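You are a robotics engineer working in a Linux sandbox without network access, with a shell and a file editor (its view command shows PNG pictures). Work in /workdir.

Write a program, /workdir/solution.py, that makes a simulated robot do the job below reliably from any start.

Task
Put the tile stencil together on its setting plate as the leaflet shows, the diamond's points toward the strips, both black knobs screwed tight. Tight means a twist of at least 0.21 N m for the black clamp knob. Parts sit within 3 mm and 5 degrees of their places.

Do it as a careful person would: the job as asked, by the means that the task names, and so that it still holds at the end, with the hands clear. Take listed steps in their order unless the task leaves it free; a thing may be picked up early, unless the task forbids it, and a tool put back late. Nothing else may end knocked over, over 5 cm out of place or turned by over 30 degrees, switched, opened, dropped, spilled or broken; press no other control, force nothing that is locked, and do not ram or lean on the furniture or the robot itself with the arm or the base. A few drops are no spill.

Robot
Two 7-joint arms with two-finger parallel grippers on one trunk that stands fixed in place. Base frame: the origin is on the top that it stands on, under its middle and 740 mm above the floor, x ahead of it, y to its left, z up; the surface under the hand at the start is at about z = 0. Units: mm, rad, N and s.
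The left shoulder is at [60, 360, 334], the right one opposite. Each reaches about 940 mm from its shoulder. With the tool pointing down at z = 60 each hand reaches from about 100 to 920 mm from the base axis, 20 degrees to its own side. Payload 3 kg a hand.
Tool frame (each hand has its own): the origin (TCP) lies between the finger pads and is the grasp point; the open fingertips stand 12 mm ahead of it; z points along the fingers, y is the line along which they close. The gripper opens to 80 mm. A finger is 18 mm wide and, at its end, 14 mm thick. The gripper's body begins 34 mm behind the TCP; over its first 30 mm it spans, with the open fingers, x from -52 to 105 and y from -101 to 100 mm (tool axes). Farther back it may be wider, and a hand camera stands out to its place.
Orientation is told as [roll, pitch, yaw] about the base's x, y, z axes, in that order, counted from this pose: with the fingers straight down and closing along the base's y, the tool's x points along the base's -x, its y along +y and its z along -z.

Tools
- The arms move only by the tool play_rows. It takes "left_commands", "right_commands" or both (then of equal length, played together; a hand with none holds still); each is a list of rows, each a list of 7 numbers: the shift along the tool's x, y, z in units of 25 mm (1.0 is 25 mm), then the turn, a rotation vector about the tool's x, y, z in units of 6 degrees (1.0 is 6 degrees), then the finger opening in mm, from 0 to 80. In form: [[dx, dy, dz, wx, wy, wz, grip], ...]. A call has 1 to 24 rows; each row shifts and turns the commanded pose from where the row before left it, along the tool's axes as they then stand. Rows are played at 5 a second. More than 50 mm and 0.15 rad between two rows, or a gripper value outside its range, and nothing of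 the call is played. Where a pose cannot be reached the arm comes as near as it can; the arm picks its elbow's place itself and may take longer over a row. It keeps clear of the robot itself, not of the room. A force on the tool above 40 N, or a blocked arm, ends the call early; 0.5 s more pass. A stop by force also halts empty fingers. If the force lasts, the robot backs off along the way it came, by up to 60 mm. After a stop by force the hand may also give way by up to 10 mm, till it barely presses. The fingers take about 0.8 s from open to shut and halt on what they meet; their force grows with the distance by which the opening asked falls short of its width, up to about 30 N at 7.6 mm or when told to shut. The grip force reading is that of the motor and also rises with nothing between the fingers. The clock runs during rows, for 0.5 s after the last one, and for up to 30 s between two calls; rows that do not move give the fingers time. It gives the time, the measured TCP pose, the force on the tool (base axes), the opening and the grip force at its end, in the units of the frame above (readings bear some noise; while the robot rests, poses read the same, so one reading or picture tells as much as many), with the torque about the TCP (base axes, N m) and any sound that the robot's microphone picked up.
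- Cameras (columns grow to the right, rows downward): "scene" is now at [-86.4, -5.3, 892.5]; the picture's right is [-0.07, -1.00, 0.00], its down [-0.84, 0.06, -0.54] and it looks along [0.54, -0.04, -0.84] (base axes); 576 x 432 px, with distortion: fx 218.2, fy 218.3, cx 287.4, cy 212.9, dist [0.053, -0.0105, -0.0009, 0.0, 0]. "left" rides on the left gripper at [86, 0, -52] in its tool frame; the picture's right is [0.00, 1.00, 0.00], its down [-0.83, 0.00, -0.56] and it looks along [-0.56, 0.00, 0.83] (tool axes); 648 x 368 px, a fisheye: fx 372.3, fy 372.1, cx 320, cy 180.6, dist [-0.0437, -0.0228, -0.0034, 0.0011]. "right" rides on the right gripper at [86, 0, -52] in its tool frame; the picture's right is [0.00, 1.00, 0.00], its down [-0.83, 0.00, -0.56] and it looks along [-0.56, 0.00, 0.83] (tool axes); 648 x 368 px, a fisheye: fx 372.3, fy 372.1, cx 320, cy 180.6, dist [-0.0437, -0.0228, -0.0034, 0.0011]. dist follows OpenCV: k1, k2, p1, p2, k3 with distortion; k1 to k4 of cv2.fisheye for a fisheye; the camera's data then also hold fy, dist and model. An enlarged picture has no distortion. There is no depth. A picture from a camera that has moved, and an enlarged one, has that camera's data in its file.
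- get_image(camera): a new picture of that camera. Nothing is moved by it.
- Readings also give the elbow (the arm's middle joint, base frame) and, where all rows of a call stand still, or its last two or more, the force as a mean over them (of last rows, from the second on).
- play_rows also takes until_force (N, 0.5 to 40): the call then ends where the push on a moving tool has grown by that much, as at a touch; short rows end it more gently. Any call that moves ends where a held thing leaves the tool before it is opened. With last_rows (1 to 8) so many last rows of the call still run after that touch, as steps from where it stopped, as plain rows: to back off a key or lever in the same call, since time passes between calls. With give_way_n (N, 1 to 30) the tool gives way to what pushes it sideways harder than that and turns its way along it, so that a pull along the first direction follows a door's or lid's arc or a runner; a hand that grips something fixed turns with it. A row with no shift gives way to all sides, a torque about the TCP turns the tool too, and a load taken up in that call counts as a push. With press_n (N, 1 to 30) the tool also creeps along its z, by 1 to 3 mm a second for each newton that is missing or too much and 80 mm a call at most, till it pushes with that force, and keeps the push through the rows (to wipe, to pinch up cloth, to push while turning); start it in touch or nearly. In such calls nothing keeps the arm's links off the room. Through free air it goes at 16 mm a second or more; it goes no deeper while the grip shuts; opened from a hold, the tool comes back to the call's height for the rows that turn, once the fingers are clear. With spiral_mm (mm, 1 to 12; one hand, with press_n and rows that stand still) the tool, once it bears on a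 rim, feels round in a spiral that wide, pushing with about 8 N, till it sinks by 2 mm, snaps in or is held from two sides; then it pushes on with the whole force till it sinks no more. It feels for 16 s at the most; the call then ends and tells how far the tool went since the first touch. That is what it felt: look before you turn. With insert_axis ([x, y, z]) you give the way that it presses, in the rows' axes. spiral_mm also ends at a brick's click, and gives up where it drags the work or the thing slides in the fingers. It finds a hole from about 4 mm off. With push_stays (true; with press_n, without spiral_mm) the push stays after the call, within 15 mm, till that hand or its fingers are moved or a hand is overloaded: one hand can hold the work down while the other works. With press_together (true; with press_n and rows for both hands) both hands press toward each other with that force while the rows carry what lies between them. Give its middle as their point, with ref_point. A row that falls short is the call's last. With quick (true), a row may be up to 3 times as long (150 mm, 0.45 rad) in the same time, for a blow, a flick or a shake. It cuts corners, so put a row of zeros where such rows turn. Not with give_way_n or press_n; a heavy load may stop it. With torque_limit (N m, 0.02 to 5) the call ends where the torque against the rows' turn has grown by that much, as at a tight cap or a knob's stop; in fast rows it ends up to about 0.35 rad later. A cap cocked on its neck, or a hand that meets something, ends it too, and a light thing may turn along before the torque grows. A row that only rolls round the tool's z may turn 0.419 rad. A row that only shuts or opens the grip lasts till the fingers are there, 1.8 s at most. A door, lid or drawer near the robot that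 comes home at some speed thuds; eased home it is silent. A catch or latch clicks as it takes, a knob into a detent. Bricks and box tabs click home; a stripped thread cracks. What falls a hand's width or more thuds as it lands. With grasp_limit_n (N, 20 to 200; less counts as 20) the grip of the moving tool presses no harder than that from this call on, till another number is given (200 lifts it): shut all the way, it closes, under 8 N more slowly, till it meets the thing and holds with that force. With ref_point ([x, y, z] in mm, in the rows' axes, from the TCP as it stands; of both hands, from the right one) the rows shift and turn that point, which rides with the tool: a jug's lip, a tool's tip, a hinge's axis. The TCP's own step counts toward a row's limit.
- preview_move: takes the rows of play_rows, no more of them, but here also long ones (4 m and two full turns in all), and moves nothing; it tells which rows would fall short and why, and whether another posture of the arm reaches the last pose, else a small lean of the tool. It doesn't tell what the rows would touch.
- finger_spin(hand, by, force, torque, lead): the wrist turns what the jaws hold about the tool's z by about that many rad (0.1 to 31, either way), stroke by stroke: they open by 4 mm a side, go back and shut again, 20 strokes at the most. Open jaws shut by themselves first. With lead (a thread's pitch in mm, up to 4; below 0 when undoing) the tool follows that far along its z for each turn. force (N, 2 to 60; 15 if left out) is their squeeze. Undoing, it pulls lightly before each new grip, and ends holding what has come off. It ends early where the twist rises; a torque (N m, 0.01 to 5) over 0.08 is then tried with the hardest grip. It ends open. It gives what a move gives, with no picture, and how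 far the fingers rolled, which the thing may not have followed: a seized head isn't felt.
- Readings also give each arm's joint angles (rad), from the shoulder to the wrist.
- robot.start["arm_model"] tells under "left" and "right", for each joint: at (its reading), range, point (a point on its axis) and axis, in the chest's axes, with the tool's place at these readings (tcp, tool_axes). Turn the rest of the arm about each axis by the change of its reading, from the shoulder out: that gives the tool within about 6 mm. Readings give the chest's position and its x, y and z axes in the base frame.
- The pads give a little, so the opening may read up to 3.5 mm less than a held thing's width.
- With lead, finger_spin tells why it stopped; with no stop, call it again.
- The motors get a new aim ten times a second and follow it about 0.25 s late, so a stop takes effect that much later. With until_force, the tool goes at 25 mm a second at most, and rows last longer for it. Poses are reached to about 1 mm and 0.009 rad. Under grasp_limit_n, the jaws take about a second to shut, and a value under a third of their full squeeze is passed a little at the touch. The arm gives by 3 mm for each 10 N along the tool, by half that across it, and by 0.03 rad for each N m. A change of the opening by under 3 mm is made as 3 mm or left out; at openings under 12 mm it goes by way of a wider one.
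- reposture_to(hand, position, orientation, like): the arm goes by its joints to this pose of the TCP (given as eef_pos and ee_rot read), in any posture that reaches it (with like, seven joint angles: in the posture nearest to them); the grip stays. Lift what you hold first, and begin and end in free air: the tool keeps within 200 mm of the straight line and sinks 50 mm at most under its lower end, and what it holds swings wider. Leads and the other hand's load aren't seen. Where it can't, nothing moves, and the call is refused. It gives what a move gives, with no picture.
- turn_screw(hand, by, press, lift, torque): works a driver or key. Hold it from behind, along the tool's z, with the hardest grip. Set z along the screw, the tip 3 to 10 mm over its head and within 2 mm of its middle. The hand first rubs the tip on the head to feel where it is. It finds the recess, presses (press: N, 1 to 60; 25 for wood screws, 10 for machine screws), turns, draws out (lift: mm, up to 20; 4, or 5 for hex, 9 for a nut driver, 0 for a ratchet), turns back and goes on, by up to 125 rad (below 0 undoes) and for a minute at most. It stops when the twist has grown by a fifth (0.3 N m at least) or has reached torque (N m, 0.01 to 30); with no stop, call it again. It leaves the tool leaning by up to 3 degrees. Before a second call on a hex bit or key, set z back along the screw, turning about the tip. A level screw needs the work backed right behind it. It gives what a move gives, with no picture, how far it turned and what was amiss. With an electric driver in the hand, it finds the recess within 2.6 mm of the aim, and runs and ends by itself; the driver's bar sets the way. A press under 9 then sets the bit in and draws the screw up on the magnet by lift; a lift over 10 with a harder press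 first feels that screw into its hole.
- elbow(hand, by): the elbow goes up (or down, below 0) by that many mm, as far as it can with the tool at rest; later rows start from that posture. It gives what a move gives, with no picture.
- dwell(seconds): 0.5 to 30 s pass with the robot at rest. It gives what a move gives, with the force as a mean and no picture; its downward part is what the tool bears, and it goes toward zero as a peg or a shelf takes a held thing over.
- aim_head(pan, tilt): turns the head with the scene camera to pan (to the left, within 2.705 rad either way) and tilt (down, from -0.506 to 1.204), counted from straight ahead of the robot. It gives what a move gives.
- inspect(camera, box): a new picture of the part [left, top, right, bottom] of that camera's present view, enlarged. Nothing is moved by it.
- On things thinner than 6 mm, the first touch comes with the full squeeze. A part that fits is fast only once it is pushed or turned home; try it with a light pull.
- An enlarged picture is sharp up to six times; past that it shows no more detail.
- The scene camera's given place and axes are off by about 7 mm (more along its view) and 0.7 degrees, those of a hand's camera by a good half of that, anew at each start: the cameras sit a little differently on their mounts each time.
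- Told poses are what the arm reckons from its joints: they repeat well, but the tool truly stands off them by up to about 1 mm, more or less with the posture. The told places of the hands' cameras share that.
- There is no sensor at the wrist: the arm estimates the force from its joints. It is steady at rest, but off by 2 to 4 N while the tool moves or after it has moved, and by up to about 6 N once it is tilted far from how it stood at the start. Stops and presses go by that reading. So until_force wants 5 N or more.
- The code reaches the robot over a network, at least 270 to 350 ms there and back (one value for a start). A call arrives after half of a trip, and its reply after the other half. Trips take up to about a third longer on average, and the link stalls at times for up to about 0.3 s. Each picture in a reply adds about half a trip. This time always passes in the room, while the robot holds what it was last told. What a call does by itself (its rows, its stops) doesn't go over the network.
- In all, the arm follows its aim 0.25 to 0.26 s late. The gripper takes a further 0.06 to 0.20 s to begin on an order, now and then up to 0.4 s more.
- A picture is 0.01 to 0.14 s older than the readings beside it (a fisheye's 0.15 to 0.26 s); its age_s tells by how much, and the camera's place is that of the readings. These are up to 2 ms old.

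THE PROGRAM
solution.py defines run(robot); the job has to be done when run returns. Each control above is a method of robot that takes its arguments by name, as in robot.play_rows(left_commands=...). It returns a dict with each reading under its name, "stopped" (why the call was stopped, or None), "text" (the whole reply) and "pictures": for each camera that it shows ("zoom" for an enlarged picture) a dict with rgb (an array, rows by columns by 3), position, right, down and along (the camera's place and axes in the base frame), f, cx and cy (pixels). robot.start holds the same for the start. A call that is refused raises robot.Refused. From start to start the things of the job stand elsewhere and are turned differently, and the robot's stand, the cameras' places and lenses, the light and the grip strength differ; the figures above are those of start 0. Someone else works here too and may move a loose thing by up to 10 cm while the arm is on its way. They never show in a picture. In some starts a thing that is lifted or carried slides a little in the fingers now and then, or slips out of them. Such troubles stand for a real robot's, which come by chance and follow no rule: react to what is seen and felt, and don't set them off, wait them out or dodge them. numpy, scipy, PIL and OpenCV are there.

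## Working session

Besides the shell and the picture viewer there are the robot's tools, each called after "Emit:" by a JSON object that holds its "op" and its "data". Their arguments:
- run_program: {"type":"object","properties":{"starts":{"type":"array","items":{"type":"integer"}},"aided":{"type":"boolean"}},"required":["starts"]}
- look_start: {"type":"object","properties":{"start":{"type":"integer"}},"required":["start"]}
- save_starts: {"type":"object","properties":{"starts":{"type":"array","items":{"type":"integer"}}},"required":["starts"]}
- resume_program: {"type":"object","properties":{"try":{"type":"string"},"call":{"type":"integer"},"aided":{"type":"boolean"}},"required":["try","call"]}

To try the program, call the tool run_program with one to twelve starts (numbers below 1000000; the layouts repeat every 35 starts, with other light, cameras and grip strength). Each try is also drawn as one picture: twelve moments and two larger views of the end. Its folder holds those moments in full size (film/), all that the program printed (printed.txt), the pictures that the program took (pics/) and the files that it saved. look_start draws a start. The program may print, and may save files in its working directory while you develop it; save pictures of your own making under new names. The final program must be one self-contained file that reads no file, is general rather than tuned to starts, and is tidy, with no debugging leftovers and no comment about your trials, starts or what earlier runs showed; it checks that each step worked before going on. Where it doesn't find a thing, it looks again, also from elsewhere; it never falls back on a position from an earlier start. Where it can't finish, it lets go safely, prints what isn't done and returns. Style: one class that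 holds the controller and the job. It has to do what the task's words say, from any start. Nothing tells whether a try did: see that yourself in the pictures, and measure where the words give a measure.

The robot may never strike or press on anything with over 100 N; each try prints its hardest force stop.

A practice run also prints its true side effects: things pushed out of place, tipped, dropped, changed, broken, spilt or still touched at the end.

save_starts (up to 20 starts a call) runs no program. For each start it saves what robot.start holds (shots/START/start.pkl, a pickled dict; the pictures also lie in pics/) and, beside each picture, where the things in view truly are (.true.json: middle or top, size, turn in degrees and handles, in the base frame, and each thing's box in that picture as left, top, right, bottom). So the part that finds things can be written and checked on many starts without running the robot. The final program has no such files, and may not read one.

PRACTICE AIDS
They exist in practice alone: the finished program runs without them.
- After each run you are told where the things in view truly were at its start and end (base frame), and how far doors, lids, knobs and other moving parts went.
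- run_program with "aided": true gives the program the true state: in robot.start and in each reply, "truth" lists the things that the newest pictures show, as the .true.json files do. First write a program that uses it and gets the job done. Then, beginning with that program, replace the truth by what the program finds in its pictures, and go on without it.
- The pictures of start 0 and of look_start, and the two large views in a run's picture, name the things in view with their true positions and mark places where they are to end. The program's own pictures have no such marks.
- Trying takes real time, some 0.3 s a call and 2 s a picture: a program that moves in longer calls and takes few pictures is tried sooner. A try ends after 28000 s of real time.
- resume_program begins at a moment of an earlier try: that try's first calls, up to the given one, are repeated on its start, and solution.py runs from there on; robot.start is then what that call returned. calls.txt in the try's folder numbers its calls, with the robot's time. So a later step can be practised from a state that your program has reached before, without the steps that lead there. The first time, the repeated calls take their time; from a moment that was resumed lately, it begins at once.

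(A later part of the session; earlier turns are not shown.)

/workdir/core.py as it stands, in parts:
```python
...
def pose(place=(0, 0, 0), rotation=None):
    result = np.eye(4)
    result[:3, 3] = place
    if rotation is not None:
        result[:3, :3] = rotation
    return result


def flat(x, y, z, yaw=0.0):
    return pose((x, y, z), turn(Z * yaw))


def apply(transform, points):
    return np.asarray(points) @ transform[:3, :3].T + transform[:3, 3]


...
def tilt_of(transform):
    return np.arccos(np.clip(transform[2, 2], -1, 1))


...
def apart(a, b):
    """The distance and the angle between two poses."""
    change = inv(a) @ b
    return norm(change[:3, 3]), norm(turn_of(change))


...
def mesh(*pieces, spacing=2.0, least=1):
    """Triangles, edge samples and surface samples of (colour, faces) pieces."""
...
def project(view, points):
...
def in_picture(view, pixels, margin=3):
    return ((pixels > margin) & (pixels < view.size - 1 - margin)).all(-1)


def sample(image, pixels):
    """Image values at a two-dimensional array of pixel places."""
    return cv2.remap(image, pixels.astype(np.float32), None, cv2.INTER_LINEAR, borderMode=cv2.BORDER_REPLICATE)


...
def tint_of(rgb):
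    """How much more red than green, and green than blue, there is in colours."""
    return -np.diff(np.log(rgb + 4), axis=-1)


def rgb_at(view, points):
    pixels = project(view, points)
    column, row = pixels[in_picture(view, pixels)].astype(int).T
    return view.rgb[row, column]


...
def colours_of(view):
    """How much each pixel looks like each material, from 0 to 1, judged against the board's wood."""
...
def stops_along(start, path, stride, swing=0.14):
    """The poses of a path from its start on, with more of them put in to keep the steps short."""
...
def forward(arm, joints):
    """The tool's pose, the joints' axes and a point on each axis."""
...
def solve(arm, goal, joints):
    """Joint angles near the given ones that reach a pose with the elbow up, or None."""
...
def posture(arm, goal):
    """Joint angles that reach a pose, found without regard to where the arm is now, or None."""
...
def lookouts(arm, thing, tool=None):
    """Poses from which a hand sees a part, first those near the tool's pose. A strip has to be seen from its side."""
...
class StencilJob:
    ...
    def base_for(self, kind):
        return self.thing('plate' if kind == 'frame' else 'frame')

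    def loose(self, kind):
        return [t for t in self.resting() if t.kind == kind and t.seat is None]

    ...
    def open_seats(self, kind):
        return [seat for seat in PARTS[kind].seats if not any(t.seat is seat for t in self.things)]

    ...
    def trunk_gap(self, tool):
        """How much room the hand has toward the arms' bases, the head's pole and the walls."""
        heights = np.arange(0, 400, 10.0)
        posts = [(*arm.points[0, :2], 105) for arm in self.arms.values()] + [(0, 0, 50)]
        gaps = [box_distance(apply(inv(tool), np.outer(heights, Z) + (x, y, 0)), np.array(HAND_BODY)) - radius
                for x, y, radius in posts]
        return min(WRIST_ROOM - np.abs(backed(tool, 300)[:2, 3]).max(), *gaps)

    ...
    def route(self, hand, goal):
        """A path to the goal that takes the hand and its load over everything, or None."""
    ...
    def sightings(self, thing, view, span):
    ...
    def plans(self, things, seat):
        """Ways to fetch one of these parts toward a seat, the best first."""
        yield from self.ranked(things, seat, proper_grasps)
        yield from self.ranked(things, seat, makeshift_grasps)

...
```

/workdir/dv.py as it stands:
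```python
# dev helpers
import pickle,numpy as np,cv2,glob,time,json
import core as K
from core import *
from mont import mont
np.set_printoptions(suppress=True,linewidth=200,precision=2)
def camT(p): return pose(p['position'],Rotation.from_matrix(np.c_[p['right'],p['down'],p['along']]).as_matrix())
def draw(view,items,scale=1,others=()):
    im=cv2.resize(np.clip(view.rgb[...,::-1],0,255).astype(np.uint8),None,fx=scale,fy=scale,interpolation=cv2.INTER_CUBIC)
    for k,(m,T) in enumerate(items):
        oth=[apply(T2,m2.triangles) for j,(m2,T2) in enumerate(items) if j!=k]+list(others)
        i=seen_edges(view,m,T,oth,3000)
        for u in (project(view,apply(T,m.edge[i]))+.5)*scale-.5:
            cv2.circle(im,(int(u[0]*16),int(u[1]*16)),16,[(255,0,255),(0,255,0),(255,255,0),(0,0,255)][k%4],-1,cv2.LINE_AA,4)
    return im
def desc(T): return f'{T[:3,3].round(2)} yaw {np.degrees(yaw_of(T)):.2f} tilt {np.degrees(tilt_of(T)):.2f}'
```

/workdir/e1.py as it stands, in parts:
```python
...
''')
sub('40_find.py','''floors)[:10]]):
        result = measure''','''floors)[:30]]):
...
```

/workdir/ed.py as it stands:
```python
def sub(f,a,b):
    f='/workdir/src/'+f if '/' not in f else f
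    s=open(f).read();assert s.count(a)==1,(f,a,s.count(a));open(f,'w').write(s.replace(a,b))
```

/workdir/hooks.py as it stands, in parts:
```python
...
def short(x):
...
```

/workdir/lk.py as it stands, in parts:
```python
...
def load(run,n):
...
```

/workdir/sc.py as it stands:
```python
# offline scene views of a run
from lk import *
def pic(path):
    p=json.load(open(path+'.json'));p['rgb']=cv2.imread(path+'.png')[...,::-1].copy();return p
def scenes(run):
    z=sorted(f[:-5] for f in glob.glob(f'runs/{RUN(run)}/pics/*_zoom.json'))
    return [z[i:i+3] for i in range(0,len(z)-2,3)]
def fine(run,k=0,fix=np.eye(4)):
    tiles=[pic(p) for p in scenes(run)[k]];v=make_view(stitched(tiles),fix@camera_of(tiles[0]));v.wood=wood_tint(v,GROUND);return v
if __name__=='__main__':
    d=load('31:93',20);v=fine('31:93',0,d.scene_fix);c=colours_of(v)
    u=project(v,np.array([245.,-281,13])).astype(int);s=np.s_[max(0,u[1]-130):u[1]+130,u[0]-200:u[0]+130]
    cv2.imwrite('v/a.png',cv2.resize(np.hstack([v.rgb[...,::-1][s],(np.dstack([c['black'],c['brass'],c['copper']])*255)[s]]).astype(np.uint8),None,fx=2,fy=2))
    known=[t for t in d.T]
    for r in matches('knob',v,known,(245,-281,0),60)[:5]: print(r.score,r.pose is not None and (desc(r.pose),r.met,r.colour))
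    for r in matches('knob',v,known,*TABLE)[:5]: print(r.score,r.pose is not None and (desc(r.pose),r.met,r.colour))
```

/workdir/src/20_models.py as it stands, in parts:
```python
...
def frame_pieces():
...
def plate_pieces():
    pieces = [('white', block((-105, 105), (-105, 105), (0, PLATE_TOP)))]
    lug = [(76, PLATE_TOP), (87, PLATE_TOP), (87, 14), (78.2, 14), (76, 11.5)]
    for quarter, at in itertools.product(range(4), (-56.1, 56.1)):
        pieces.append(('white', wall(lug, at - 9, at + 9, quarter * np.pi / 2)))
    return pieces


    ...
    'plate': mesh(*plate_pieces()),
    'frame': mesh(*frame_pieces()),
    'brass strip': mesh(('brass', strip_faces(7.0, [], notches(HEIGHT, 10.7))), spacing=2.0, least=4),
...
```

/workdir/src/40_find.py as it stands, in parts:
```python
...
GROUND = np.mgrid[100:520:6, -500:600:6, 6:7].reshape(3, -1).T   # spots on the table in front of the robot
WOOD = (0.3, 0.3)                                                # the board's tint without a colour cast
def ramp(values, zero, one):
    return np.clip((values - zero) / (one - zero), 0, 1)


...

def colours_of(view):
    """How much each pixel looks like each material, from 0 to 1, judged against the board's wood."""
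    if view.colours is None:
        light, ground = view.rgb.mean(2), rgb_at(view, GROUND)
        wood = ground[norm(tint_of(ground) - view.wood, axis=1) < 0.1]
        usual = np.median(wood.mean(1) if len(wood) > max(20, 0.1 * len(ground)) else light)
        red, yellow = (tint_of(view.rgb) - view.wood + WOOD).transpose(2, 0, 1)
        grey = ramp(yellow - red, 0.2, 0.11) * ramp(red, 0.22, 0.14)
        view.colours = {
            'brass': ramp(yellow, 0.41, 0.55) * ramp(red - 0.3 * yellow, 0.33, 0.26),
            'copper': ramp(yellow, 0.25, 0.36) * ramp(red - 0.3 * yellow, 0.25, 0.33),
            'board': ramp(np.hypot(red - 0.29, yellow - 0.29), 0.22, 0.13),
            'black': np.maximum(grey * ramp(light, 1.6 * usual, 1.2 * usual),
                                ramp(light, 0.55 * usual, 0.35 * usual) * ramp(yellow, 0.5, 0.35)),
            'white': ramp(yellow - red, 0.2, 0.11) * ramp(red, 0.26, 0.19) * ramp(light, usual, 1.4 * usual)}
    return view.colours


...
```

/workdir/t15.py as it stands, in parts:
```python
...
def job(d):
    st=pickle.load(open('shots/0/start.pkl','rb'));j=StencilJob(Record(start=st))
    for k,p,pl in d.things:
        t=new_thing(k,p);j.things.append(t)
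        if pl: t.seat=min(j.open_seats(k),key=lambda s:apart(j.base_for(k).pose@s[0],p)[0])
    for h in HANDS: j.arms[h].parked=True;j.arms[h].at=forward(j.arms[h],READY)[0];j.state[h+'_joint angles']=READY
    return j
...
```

```bash
cd /workdir; cat t15.py | head -40; ls runs/034_start128/film; sed -n 336,345p runs/034_start128/log.txt | cut -c1-250; grep -o "ring([^)]*)" <(sed -n 335p runs/034_start128/log.txt)
```

```text
# replays a logged look: measure_twice on two looks / plans for a part
from lk import *
from hooks import short
def job(d):
    st=pickle.load(open('shots/0/start.pkl','rb'));j=StencilJob(Record(start=st))
    for k,p,pl in d.things:
        t=new_thing(k,p);j.things.append(t)
        if pl: t.seat=min(j.open_seats(k),key=lambda s:apart(j.base_for(k).pose@s[0],p)[0])
    for h in HANDS: j.arms[h].parked=True;j.arms[h].at=forward(j.arms[h],READY)[0];j.state[h+'_joint angles']=READY
    return j
if __name__=='__main__':
    a,b=load('16:36',34),load('16:36',35);j=job(b);th=j.loose('brass strip')[0];t=time.time()
    pl=[f.pose for v in (a.view,b.view) for f in j.sightings(th,v,60)[:2]]
    r=measure_twice(th.model,pl,[a.view,b.view],triangles_in(t for t in j.resting(th) if t.kind!='board'));print(short(r),apply(r.pose,th.model.centre),time.time()-t)
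    for run,kind in (('16:36','copper strip'),('16:39','brass strip'),('15:59','copper strip')):
        n=len(glob.glob(f'runs/{RUN(run)}/look*.pkl'));d=load(run,n);j=job(d)
        th=max(j.loose(kind),key=lambda t:tilt_of(t.pose));th.pose=j.settled(kind,j.sightings(th,d.view,25)[0].pose,d.view.eye,2.5);t=time.time()
        for p in itertools.islice(j.plans([th],j.open_seats(kind)[0]),3): print(short(p),round(time.time()-t,1))
00_0s.png
01_40s.png
02_82s.png
03_125s.png
04_192s.png
05_269s.png
06_420s.png
07_553s.png
08_723s.png
09_913s.png
10_1113s.png
11_1351s.png
 522.3 install ring [24..(-48.2,48.2,0.0 y-15.0 t0.0)]
 522.3   examine ring [24..(-48.2,48.2,0.0 y-15.0 t0.0)]
 549.7      travel right (304.1,-18.5,112.4 y-147.6 t178.5) -> True  
 549.7      look right -> view59 call 272 tool(303.8,-16.7,115.2 y-147.8 t178.7) q[ 0.55  0.09  0.39  2.65 -0.05  0.43  0.42] F[-0.8, 1.7, 0.9] 
 549.7     locate ring(301.9,-19.9,12.4 y-147.6 t1.5) view59
 549.7        sightings ring(301.9,-19.9,12.4 y-147.6 t1.5) view59 25 -> [12..score 0.00 ] score 0.73 (303.1,-19.6,12.1 y-148.9 t0.2) sh0.99 
 549.7     = locate  -> None ring(303.1,-19.6,12.1 y-153.3 t0.2) 
 549.7   = examine  -> ring(303.1,-19.6,12.1 y-153.3 t0.2)  [5.3s]
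 549.7   approach ring(303.1,-19.6,12.1 y-153.3 t0.2) [24..(-48.2,48.2,0.0 y-15.0 t0.0)]
 554.1      travel right (303.4,-19.4,82.1 y-153.3 t179.8) [(303.2,-19.5,37.1 y-153.3 t179.8),(303.3,-19.4,92.1 y-153.3 t179.8)] -> True  
ring(307.7,222.4,18.5 y85.4 t0.0)
ring(398.6,190.0,18.5 y40.4 t0.0)
ring(301.9,-19.9,12.4 y-147.6 t1.5)
ring(157.4,-39.2,0.2 y53.2 t0.8)
```

```bash
cd /workdir; export OMP_NUM_THREADS=1 OPENBLAS_NUM_THREADS=1; cat > t30.py <<'E'
from t15 import *
d=load('34:128',58);j=job(d)
r=min((t for t in j.loose('ring')),key=lambda t:norm(t.pose[:2,3]-(398,190)));r.seat=min(j.open_seats('ring'),key=lambda s:apart(j.base_for('ring').pose@s[0],r.pose)[0])
print([short(t) for t in j.things if not t.seat])
j.arms['left'].parked=False;j.arms['left'].at=d.view.tool
seat=j.open_seats('ring')[0]
p=next(j.plans(j.loose('ring'),seat));print(short(p))
arm=j.arms['right']
for lo in itertools.islice(lookouts(arm,p.thing,p.tool),1):
    print(short(lo),posture(arm,lo),j.trunk_gap(lo))
    path=j.route('right',lo);st=stops_along(arm.at,path,40);q=READY
    for i,t in enumerate(st):
        q=solve(arm,t,q);pts=forward(arm,q)[2];print(i,short(t),q,round(j.trunk_gap(t)),'elbow',pts[3].round(),'wrist',pts[5].round())
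E
timeout 300 python3 t30.py; sed -n 243,250p runs/034_start128/calls.txt
```

```text
['board(352.8,150.7,-0.0 y-0.1 t0.0)', 'plate(337.0,161.9,12.3 y-19.4 t0.2)', 'leaflet(551.7,167.3,0.7 y0.2 t0.7)', 'handle(475.5,479.6,12.9 y69.5 t1.2)', 'ring(677.9,-350.3,14.3 y-178.8 t49.3)', 'ring(680.6,-399.1,13.6 y-176.4 t47.0)', 'diamond(303.0,-165.6,12.1 y-152.3 t0.3)', 'knob(219.2,-216.5,12.1 y153.4 t3.0)', 'knob(244.4,-273.4,6.6 y93.9 t58.7)', 'holder(412.8,416.0,12.5 y90.3 t0.5)', 'holder(247.4,416.0,12.5 y-89.9 t0.5)', 'holder(357.7,415.9,12.6 y-89.8 t0.4)', 'holder(302.6,416.0,12.4 y-89.8 t0.4)']
plan[right ring(677.9,-350.3,14.3 y-178.8 t49.3) tool(685.2,-348.3,31.2 y120.0 t165.0) grasp(8.0,-1.8,16.6 y-82.8 t122.3)]
(675.5,-331.5,103.6 y120.0 t165.0) [ 0.18  0.51 -0.11  2.04 -0.37  0.52  1.45] 33.27914134329262
0 (464.0,-278.1,382.0 y180.0 t179.9) [ 0.2  -0.45  0.    2.4   0.    1.19  0.2 ] 205 elbow [  -2. -373.  654.] wrist [ 377. -296.  589.]
1 (490.9,-283.0,356.7 y173.7 t178.4) [ 0.17 -0.36  0.01  2.39 -0.02  1.1   0.31] 183 elbow [  27. -364.  659.] wrist [ 402. -295.  563.]
2 (516.8,-288.1,331.4 y167.5 t176.8) [ 0.15 -0.26  0.02  2.36 -0.06  1.02  0.42] 161 elbow [  58. -358.  661.] wrist [ 425. -295.  537.]
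3 (541.6,-293.2,306.1 y161.6 t175.2) [ 0.14 -0.16  0.03  2.34 -0.09  0.95  0.54] 140 elbow [  89. -354.  659.] wrist [ 448. -296.  511.]
4 (565.1,-298.4,280.8 y155.8 t173.6) [ 0.13 -0.07  0.02  2.3  -0.14  0.88  0.66] 120 elbow [ 119. -351.  655.] wrist [ 469. -298.  484.]
5 (587.0,-303.5,255.5 y150.3 t172.1) [ 0.12  0.02  0.01  2.26 -0.18  0.82  0.78] 101 elbow [ 149. -348.  648.] wrist [ 489. -301.  458.]
6 (607.2,-308.6,230.2 y144.9 t170.7) [ 0.12  0.11  0.    2.22 -0.22  0.76  0.9 ] 85 elbow [ 176. -345.  639.] wrist [ 508. -304.  432.]
7 (625.4,-313.6,204.9 y139.7 t169.3) [ 0.13  0.2  -0.01  2.18 -0.27  0.71  1.02] 70 elbow [ 202. -343.  627.] wrist [ 524. -307.  406.]
8 (641.6,-318.5,179.6 y134.6 t168.0) [ 0.13  0.28 -0.03  2.14 -0.31  0.66  1.14] 57 elbow [ 226. -341.  615.] wrist [ 539. -310.  380.]
9 (655.4,-323.1,154.3 y129.6 t166.9) [ 0.13  0.36 -0.04  2.1  -0.34  0.62  1.25] 47 elbow [ 247. -339.  601.] wrist [ 551. -314.  353.]
10 (666.8,-327.5,129.0 y124.7 t165.9) [ 0.13  0.43 -0.06  2.07 -0.38  0.57  1.37] 39 elbow [ 266. -337.  586.] wrist [ 561. -318.  327.]
11 (675.5,-331.5,103.6 y120.0 t165.0) [ 0.14  0.5  -0.07  2.04 -0.41  0.53  1.48] 33 elbow [ 283. -335.  571.] wrist [ 569. -322.  302.]
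243 461.1 s play_rows
244 463.0 s play_rows
245 464.9 s play_rows
246 465.3 s preview_move
247 466.8 s play_rows
248 467.2 s get_image
249 482.1 s preview_move
250 484.8 s play_rows
```

View /workdir/runs/034_start128/film/07_553s.png

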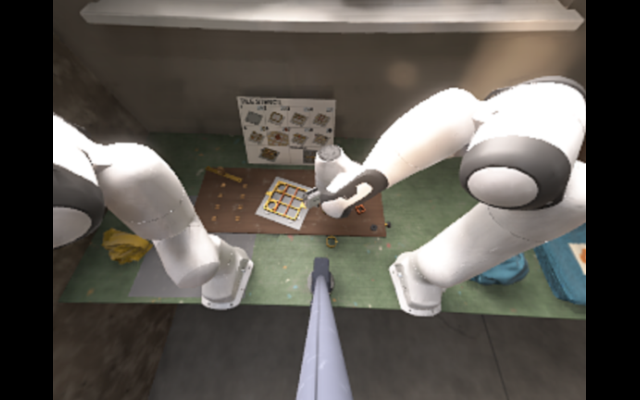

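```bash
cd /workdir; export OMP_NUM_THREADS=1 OPENBLAS_NUM_THREADS=1; cat > t31.py <<'E'
from sc import *
ims=[]
for run in sys.argv[1:]:
    d=load(run,16);v=fine(run,0,d.scene_fix);c=colours_of(v);print(v.wood,v.size)
    a=np.hstack([v.rgb[...,::-1],np.dstack([c['black'],c['brass'],c['copper']])*255]).astype(np.uint8)
    ims.append(cv2.resize(a,(1900,int(1900*a.shape[0]/a.shape[1])),interpolation=cv2.INTER_AREA))
cv2.imwrite('v/a.png',np.vstack(ims))
E
python3 t31.py 34:126 34:128; grep take_stock runs/034_start128/log.txt | head -1 | cut -c1-1000
```

```text
[0.23 0.21] [1194  453]
[0.24 0.16] [1190  453]
 124.9    take_stock view -> None board(352.8,150.7,-0.0 y-0.1 t0.0); plate(336.8,161.6,12.0 y-19.5 t0.0); leaflet(551.7,167.3,0.7 y0.2 t0.7); frame(463.3,-185.4,13.0 y86.3 t0.7); handle(476.3,480.7,12.7 y69.5 t0.7); brass strip(412.8,416.0,12.5 y90.3 t0.5); brass strip(247.4,416.0,12.5 y-89.9 t0.5); copper strip(357.7,415.9,12.6 y-89.8 t0.4); copper strip(302.6,416.0,12.4 y-89.8 t0.4); ring(170.7,-115.4,6.3 y-24.5 t18.5); ring(302.2,-91.6,12.3 y140.1 t0.6); ring(677.9,-350.3,14.3 y-178.8 t49.3); ring(680.6,-399.1,13.6 y-176.4 t47.0); diamond(302.5,-165.0,12.1 y-153.5 t0.4); knob(219.2,-216.5,12.1 y153.4 t3.0); knob(244.4,-273.4,6.6 y93.9 t58.7) [17.6s]
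```

View /workdir/v/a.png

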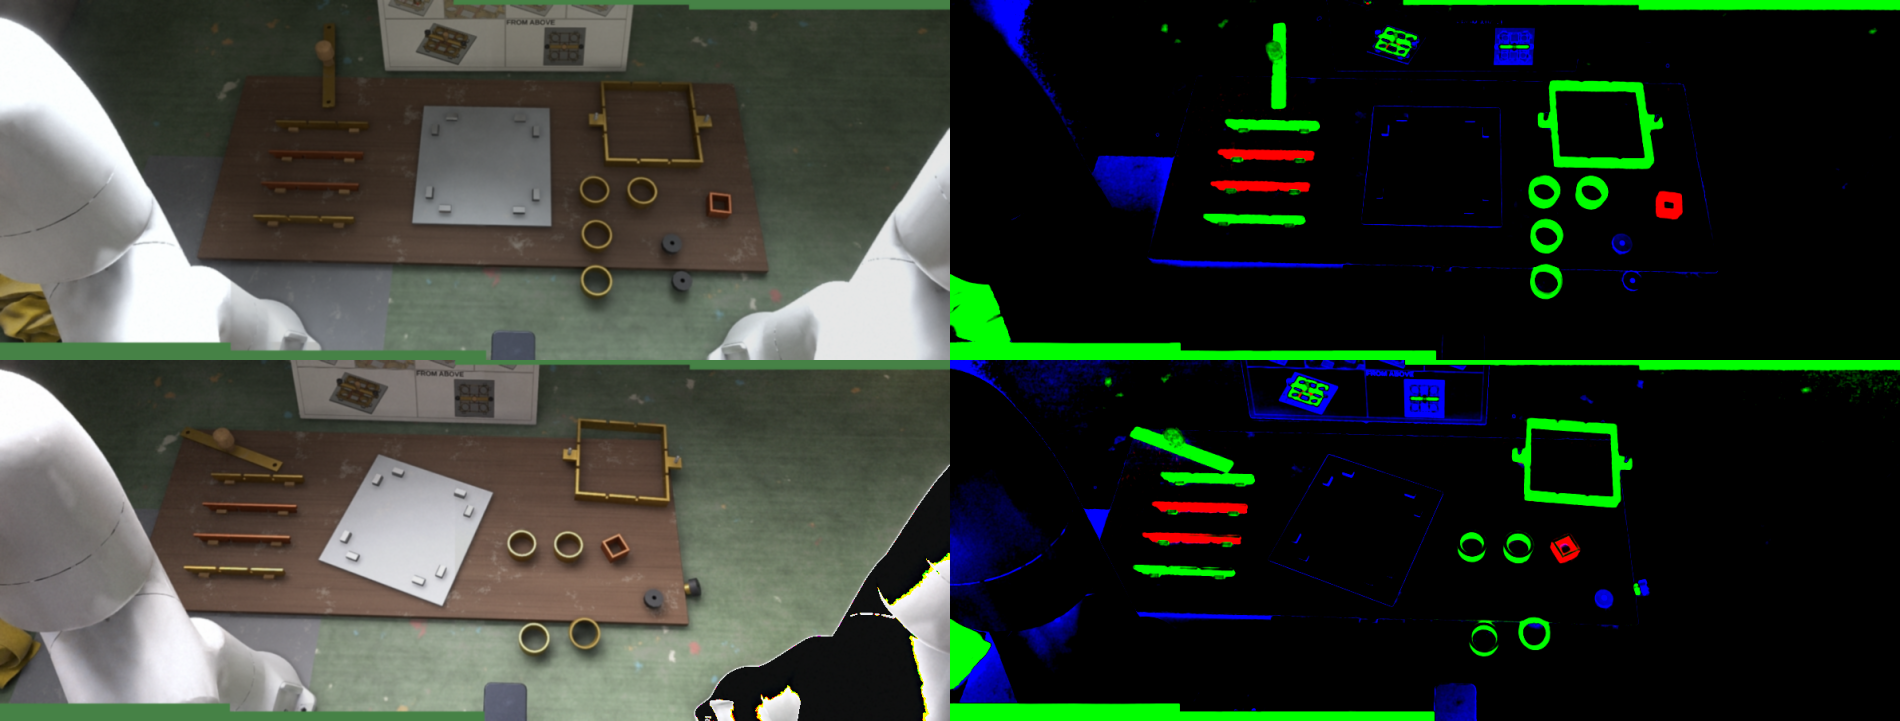

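```bash
cd /workdir; export OMP_NUM_THREADS=1 OPENBLAS_NUM_THREADS=1; cat > t32.py <<'E'
# tints of knob tops / brass / table / wood in the first scene view of many runs
from sc import *
import re
runs=sorted(glob.glob('runs/03[0-4]_start*'))
for r in runs:
    run=f"{int(r[5:8])}:{r.split('start')[1]}"
    try: d=load(run,16);v=fine(run,0,d.scene_fix)
    except Exception as e: print(run,'skip');continue
    light,ground=v.rgb.mean(2),rgb_at(v,GROUND)
    wood=ground[norm(tint_of(ground)-v.wood,axis=1)<0.1];usual=np.median(wood.mean(1))
    kn=[t for t in d.T if t.kind=='knob' and tilt_of(t.pose)<0.2]
    P=[t.pose for t in kn] if run!='34:126' else [flat(169,-241,0.),flat(221,-229,12.)]
    out=[]
    for p in P:
        a=np.arange(12)*np.pi/6;pts=apply(p,np.c_[9*np.cos(a),9*np.sin(a),np.full(12,19)])
        c=np.median(rgb_at(v,pts),0);t=tint_of(c)-v.wood+WOOD
        out.append(f'r{t[0]:5.2f} y{t[1]:5.2f} l{c.mean()/usual:4.2f} b{np.mean(sample(colours_of(v)["black"],project(v,pts)[None])):.2f}')
    g=ground[tint_of(ground)[:,0]<-0.05];t=np.median(tint_of(g),0)-v.wood+WOOD
    pl=d.T[1].pose;c=np.median(rgb_at(v,apply(pl,np.c_[np.linspace(-40,40,9),np.zeros(9),np.full(9,6)])),0);w=tint_of(c)-v.wood+WOOD
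    print(run,'wood',v.wood,f'{usual:.0f}','green',t,'plate',w,'|',' ; '.join(out))
E
timeout 550 python3 t32.py | cut -c1-150 | awk 'NR%2==0 || /:126|:128/'
```

```text
30:78 wood [0.32 0.29] 65 green [-0.08  0.28] plate [0.04 0.08] | r 0.06 y 0.07 l0.88 b1.00 ; r 0.05 y 0.08 l0.84 b1.00
30:80 wood [0.22 0.2 ] 76 green [-0.05  0.28] plate [0.05 0.09] | r 0.05 y 0.08 l0.99 b1.00 ; r 0.05 y 0.08 l0.92 b1.00
30:82 wood [0.32 0.34] 52 green [-0.08  0.3 ] plate [0.04 0.07] | r 0.04 y 0.07 l0.84 b1.00 ; r 0.04 y 0.07 l0.86 b1.00
31:84 wood [0.24 0.29] 53 green [-0.04  0.27] plate [0.06 0.08] | 
31:86 wood [0.25 0.24] 73 green [-0.05  0.31] plate [0.06 0.1 ] | r 0.06 y 0.09 l1.11 b1.00 ; r 0.06 y 0.10 l1.17 b1.00
31:88 wood [0.35 0.3 ] 110 green [-0.14  0.17] plate [0.03 0.06] | r 0.07 y 0.08 l0.79 b1.00 ; r 0.06 y 0.08 l0.75 b1.00
31:90 wood [0.24 0.21] 81 green [-0.04  0.32] plate [0.05 0.1 ] | r 0.07 y 0.10 l0.93 b1.00 ; r 0.07 y 0.11 l0.91 b1.00
31:92 wood [0.25 0.25] 72 green [-0.06  0.28] plate [0.04 0.07] | r 0.04 y 0.07 l0.94 b1.00 ; r 0.05 y 0.07 l0.91 b1.00
31:94 wood [0.22 0.25] 108 green [-0.05  0.27] plate [0.04 0.08] | r 0.06 y 0.08 l0.81 b1.00
32:106 wood [0.31 0.32] 56 green [-0.07  0.3 ] plate [0.05 0.08] | r 0.07 y 0.08 l1.23 b0.92 ; r 0.07 y 0.08 l1.20 b0.99
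32:108 wood [0.32 0.26] 104 green [-0.08  0.33] plate [0.04 0.08] | r 0.05 y 0.08 l0.92 b1.00
32:110 wood [0.3  0.24] 71 green [-0.05  0.33] plate [0.06 0.1 ] | r 0.07 y 0.09 l1.07 b1.00 ; r 0.07 y 0.09 l1.15 b1.00
32:112 wood [0.27 0.26] 83 green [-0.07  0.26] plate [0.02 0.05] | r 0.03 y 0.03 l0.94 b1.00 ; r 0.03 y 0.03 l1.01 b1.00
32:84 wood [0.24 0.29] 54 green [-0.04  0.27] plate [0.06 0.08] | r 0.07 y 0.08 l1.08 b1.00
32:93 wood [0.27 0.29] 91 green [-0.07  0.29] plate [0.04 0.07] | r 0.04 y 0.06 l0.98 b1.00
33:115 wood [0.33 0.3 ] 67 green [-0.08  0.31] plate [0.04 0.07] | r 0.05 y 0.07 l0.87 b1.00 ; r 0.05 y 0.07 l0.91 b1.00
33:117 wood [0.3 0.3] 78 green [-0.06  0.29] plate [0.04 0.08] | r 0.06 y 0.06 l0.99 b1.00 ; r 0.05 y 0.07 l0.99 b1.00
33:119 wood [0.29 0.25] 81 green [-0.07  0.29] plate [0.04 0.07] | r 0.05 y 0.07 l0.84 b1.00
33:121 wood [0.26 0.21] 71 green [-0.05  0.28] plate [0.04 0.09] | r 0.03 y 0.06 l1.18 b1.00 ; r 0.03 y 0.05 l1.18 b1.00
33:123 wood [0.27 0.21] 79 green [-0.06  0.29] plate [0.04 0.08] | r 0.05 y 0.08 l0.77 b1.00 ; r 0.05 y 0.08 l0.82 b1.00
33:125 wood [0.24 0.24] 77 green [-0.07  0.28] plate [0.04 0.07] | r 0.05 y 0.07 l0.86 b1.00 ; r 0.04 y 0.06 l0.92 b1.00
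34:126 wood [0.23 0.21] 45 green [-0.05  0.26] plate [0.06 0.09] | r 0.05 y 0.07 l1.62 b0.00 ; r 0.05 y 0.07 l1.50 b0.25
34:127 wood [0.26 0.22] 73 green [-0.03  0.35] plate [0.06 0.11] | r 0.09 y 0.12 l0.87 b1.00 ; r 0.09 y 0.12 l0.96 b1.00
34:128 wood [0.24 0.16] 72 green [-0.03  0.31] plate [0.06 0.11] | r 0.08 y 0.11 l1.27 b0.81
34:129 wood [0.34 0.3 ] 72 green [-0.09  0.32] plate [0.03 0.07] | r 0.05 y 0.07 l0.79 b1.00
34:141 wood [0.28 0.23] 78 green [-0.05  0.32] plate [0.04 0.09] | r 0.06 y 0.10 l0.88 b1.00 ; r 0.06 y 0.10 l0.87 b1.00
34:143 wood [0.29 0.2 ] 75 green [-0.06  0.29] plate [0.04 0.08] | r 0.06 y 0.07 l0.87 b1.00
34:145 wood [0.26 0.26] 82 green [-0.06  0.3 ] plate [0.05 0.08] | r 0.05 y 0.08 l0.74 b1.00 ; r 0.05 y 0.08 l0.85 b1.00
34:147 wood [0.28 0.27] 61 green [-0.05  0.28] plate [0.04 0.08] | r 0.04 y 0.09 l0.95 b1.00 ; r 0.06 y 0.06 l1.05 b1.00
```

```bash
cd /workdir; n=$(grep -n "arm near the other arm" runs/034_start126/log.txt | head -1 | cut -d: -f1); sed -n $((n-4)),$((n+6))p runs/034_start126/log.txt | sed -E 's/ +/ /g' | cut -c1-200; grep -l "near the other arm" runs/0[23]*/log.txt | wc -l; cat ed.py; sed -n 1,30p lk.py | cut -c1-220
```

```text
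2254.4 travel right (162.3,430.8,163.0 y-97.4 t180.0) -> False 
2254.4 travel right (215.7,451.5,163.0 y-40.1 t180.0) -> False 
2254.4 travel right (116.0,464.4,163.0 y-154.7 t180.0) -> False 
2254.4 travel right (156.5,385.6,138.1 y-97.4 t162.8) -> False 
2254.4 # 956 play_rows stopped in row 11 (left hand): the arm was blocked (arm near the other arm); the commanded pose is now the mea | 
2259.3 travel RAISED RuntimeError('the right arm did not get through: stopped in row 11 (left hand): the arm was blocked (arm near the other arm); the commanded pose is now the measured one')
2259.3 search RAISED RuntimeError('the right arm did not get through: stopped in row 11 (left hand): the arm was blocked (arm near the other arm); the commanded pose is now the measured one')
2259.3 install RAISED RuntimeError('the right arm did not get through: stopped in row 11 (left hand): the arm was blocked (arm near the other arm); the commanded pose is now the measured one')
2259.3 survey 
2272.8 take_stock view -> None board(353.7,50.3,0.0 y0.0 t0.0); plate(352.8,49.7,12.6 y0.0 t0.1); leaflet(542.7,21.0,0.8 y1.4 t1.2); frame(352.5,49.8,18.8 y89.8 t0.1); handle(352.5,49.9,40.8 y89.8 t0.
2272.8 install knob [24..(88.0,0.0,26.0 y-15.0 t0.0)]
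1
def sub(f,a,b):
    f='/workdir/src/'+f if '/' not in f else f
    s=open(f).read();assert s.count(a)==1,(f,a,s.count(a));open(f,'w').write(s.replace(a,b))
# view logged looks: python3 lk.py run out cols scale n...
from dv import *
import sys
def RUN(r):
    a,b=str(r).split(':');return f'{int(a):03d}_start{b}'
def load(run,n):
    d=pickle.load(open(glob.glob(f'/workdir/runs/{RUN(run)}/look{n:03d}.pkl')[0],'rb'))
    a=d['arms'][d['hand']];told=camera_of(d['pic']);tool=told@inv(CAMERA)
    v=make_view(d['pic'],told@a['mount'],[finger_triangles(tool,d['opening'])]);v.tool=tool;v.hand=d['hand']
    v.wood=np.median(a['tints'],0) if a.get('tints') else wood_tint(v,GROUND[norm(GROUND-[p for k,p,_ in d['things'] if k=='plate'][0][:3,3],axis=1)>150])
    d['view']=v;d['arm']=a
    d['T']=[Record(kind=k,model=MODELS[k],pose=(tool@a['hold'] if i==a['load'] else p),placed=pl) for i,(k,p,pl) in enumerate(d['things'])]
    d['load']=d['T'][a['load']] if a['load'] is not None else None
    return Record(**d)
if __name__=='__main__':
    run,out,cols,scale=sys.argv[1],sys.argv[2],int(sys.argv[3]),float(sys.argv[4]);ims=[]
    for n in sys.argv[5:]:
        over=n.endswith('o');d=load(run,int(n.rstrip('o')))
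        im=draw(d.view,[(t.model,t.pose) for t in d.T if t.kind not in('board','leaflet')] if over else [],scale,d.view.blockers)
        if not over: im=cv2.resize(d.pic['rgb'][...,::-1],None,fx=scale,fy=scale,interpolation=cv2.INTER_AREA if scale<1 else cv2.INTER_CUBIC)
        cv2.putText(im,n,(4,14),0,.5,(255,255,255),1);ims.append(im)
    while len(ims)%cols: ims.append(ims[0]*0)
    cv2.imwrite(f'v/{out}.png',np.vstack([np.hstack(ims[i:i+cols]) for i in range(0,len(ims),cols)]))
```

```bash
cd /workdir; export OMP_NUM_THREADS=1 OPENBLAS_NUM_THREADS=1; cat > t33.py <<'E'
# knob-top lightness against global and local wood, in scene and hand views
from sc import *
def refs(v):
    light,ground=v.rgb.mean(2),rgb_at(v,GROUND)
    wood=ground[norm(tint_of(ground)-v.wood,axis=1)<0.1];usual=np.median(wood.mean(1) if len(wood)>max(20,0.1*len(ground)) else light)
    m=cv2.erode((norm(tint_of(v.rgb)-v.wood,axis=2)<0.1).astype(np.float32),np.ones((7,7)))
    return light,usual,(cv2.blur(light*m,(121,121))+0.05*usual)/(cv2.blur(m,(121,121))+0.05)
def ratio(v,p):
    a=np.arange(12)*np.pi/6;px=project(v,apply(p,np.c_[9*np.cos(a),9*np.sin(a),np.full(12,19)]))
    if not in_picture(v,px).all(): return None
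    l,u,loc=refs(v);x=np.median(sample(l,px[None]));return x/u,x/np.median(sample(loc.astype(np.float32),px[None]))
S=[];H=[]
for r in sorted(glob.glob('runs/03[2-4]_start*')):
    run=f"{int(r[5:8])}:{r.split('start')[1]}"
    d=load(run,16);v=fine(run,0,d.scene_fix)
    P=[t.pose for t in d.T if t.kind=='knob' and tilt_of(t.pose)<0.2] if run!='34:126' else [flat(169,-241,0.),flat(221,-229,12.)]
    for p in P:
        x=ratio(v,p);S.append(x)
        if x[0]>1.2 or x[1]>1.2: print('scene',run,np.round(x,2))
    import re
    L=open(r+'/log.txt').read()
    for m in re.finditer(r'locate knob\([^)]*\) view(\d+)\n(?:.*sightings.*\n)+.*= locate +-> None knob\(([-\d.]+),([-\d.]+),([-\d.]+) y[-\d.]+ t([\d.]+)',L):
        if float(m[5])<6:
            x=ratio(load(run,int(m[1])).view,flat(*map(float,m.groups()[1:4])))
            if x: H.append(x)
            if x and max(x)>1.3: print('hand',run,m[1],np.round(x,2))
for A in (S,H): print(len(A),np.quantile(A,(0,.1,.5,.9,1),axis=0).T.round(2))
E
timeout 550 python3 t33.py
```

```text
scene 32:106 [1.23 0.89]
scene 33:120 [1.23 0.92]
scene 34:126 [1.62 1.1 ]
scene 34:126 [1.5 1.1]
scene 34:128 [1.27 0.89]
58 [[0.73 0.82 0.92 1.19 1.62]
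 [0.71 0.75 0.82 0.92 1.1 ]]
88 [[0.34 0.5  0.69 0.93 1.15]
 [0.48 0.56 0.75 0.92 1.11]]
```

```bash
cd /workdir; export OMP_NUM_THREADS=1 OPENBLAS_NUM_THREADS=1; python3 - <<'E'
from ed import sub
sub('40_find.py','''def colours_of(view):
    """How much each pixel looks like each material, from 0 to 1, judged against the board's wood."""
    if view.colours is None:
        light, ground = view.rgb.mean(2), rgb_at(view, GROUND)
        wood = ground[norm(tint_of(ground) - view.wood, axis=1) < 0.1]
        usual = np.median(wood.mean(1) if len(wood) > max(20, 0.1 * len(ground)) else light)
        red, yellow''','''def wood_light(view):
    """For each pixel, how light the board's wood is near it."""
    light, ground = view.rgb.mean(2), rgb_at(view, GROUND)
    spots = ground[norm(tint_of(ground) - view.wood, axis=1) < 0.1]
    overall = np.median(spots.mean(1) if len(spots) > max(20, 0.1 * len(ground)) else light)
    wood = cv2.erode(np.float32(norm(tint_of(view.rgb) - view.wood, axis=2) < 0.1), np.ones((7, 7)))
    return (cv2.blur(light * wood, (121, 121)) + 0.05 * overall) / (cv2.blur(wood, (121, 121)) + 0.05)


def colours_of(view):
    """How much each pixel looks like each material, from 0 to 1, judged against the board's wood."""
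    if view.colours is None:
        light, usual = view.rgb.mean(2), wood_light(view)
        red, yellow''')
sub('40_find.py',"""ramp(red - 0.3 * yellow, 0.33, 0.26),""","""ramp(red - 0.3 * yellow, 0.33, 0.26) * ramp(red, -0.1, 0),""")
sub('20_models.py',"""    'frame': mesh(*frame_pieces()),""","""    'lid': mesh(*plate_pieces()[:1], spacing=5.0),   # an imagined one, to leave the plate out of a search
    'frame': mesh(*frame_pieces()),""")
E
grep -n "WRIST_ROOM" src/*.py; grep -n "def hands_for" -A3 src/*.py; grep -n "def load_gap" src/*.py
cat > t34.py <<'E'
# lower red bound of brass pixels in hand and scene views
from sc import *
Q=[]
for r in sorted(glob.glob('runs/03[1-4]_start*'))[::2]:
    run=f"{int(r[5:8])}:{r.split('start')[1]}"
    for v in (load(run,n).view for n in (17,25,40,55)):
        red,yellow=(tint_of(v.rgb)-v.wood+WOOD).transpose(2,0,1)
        m=cv2.erode(np.uint8((yellow>0.5)&(red-0.3*yellow<0.3)),np.ones((3,3)))>0
        if m.sum()>300: Q.append(np.r_[np.quantile(red[m],(.01,.1,.5)),(red[m]<0).mean()])
print(len(Q),np.quantile(Q,(0,.05,.5,.95,1),axis=0).T.round(2))
E
python3 t34.py
```

```text
src/50_hand.py:132:WRIST_ROOM = 670.0                 # the wrist goes no farther ahead or aside than this, for the walls
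src/60_ctrl.py:89:        return min(WRIST_ROOM - np.abs(backed(tool, 300)[:2, 3]).max(), *gaps)
src/60_ctrl.py:379:    def hands_for(self, spot):
src/60_ctrl.py-380-        """The hands, the one that is awake or else nearer to a spot first."""
src/60_ctrl.py-381-        return sorted(HANDS, key=lambda hand: (self.arms[hand].parked, norm(self.arms[hand].points[0, :2] - spot[:2])))
src/60_ctrl.py-382-
src/40_find.py:127:def load_gap(model, place, things):Traceback (most recent call last):
  File "/workdir/t34.py", line 6, in <module>
    for v in (load(run,n).view for n in (17,25,40,55)):
             ^^^^^^^^^^^^^^^^^^^^^^^^^^^^^^^^^^^^^^^^^
  File "/workdir/t34.py", line 6, in <genexpr>
    for v in (load(run,n).view for n in (17,25,40,55)):
              ~~~~^^^^^^^
  File "/workdir/lk.py", line 7, in load
    d=pickle.load(open(glob.glob(f'/workdir/runs/{RUN(run)}/look{n:03d}.pkl')[0],'rb'))
                       ~~~~~~~~~~~~~~~~~~~~~~~~~~~~~~~~~~~~~~~~~~~~~~~~~~~~~~^^^
IndexError: list index out of range
```

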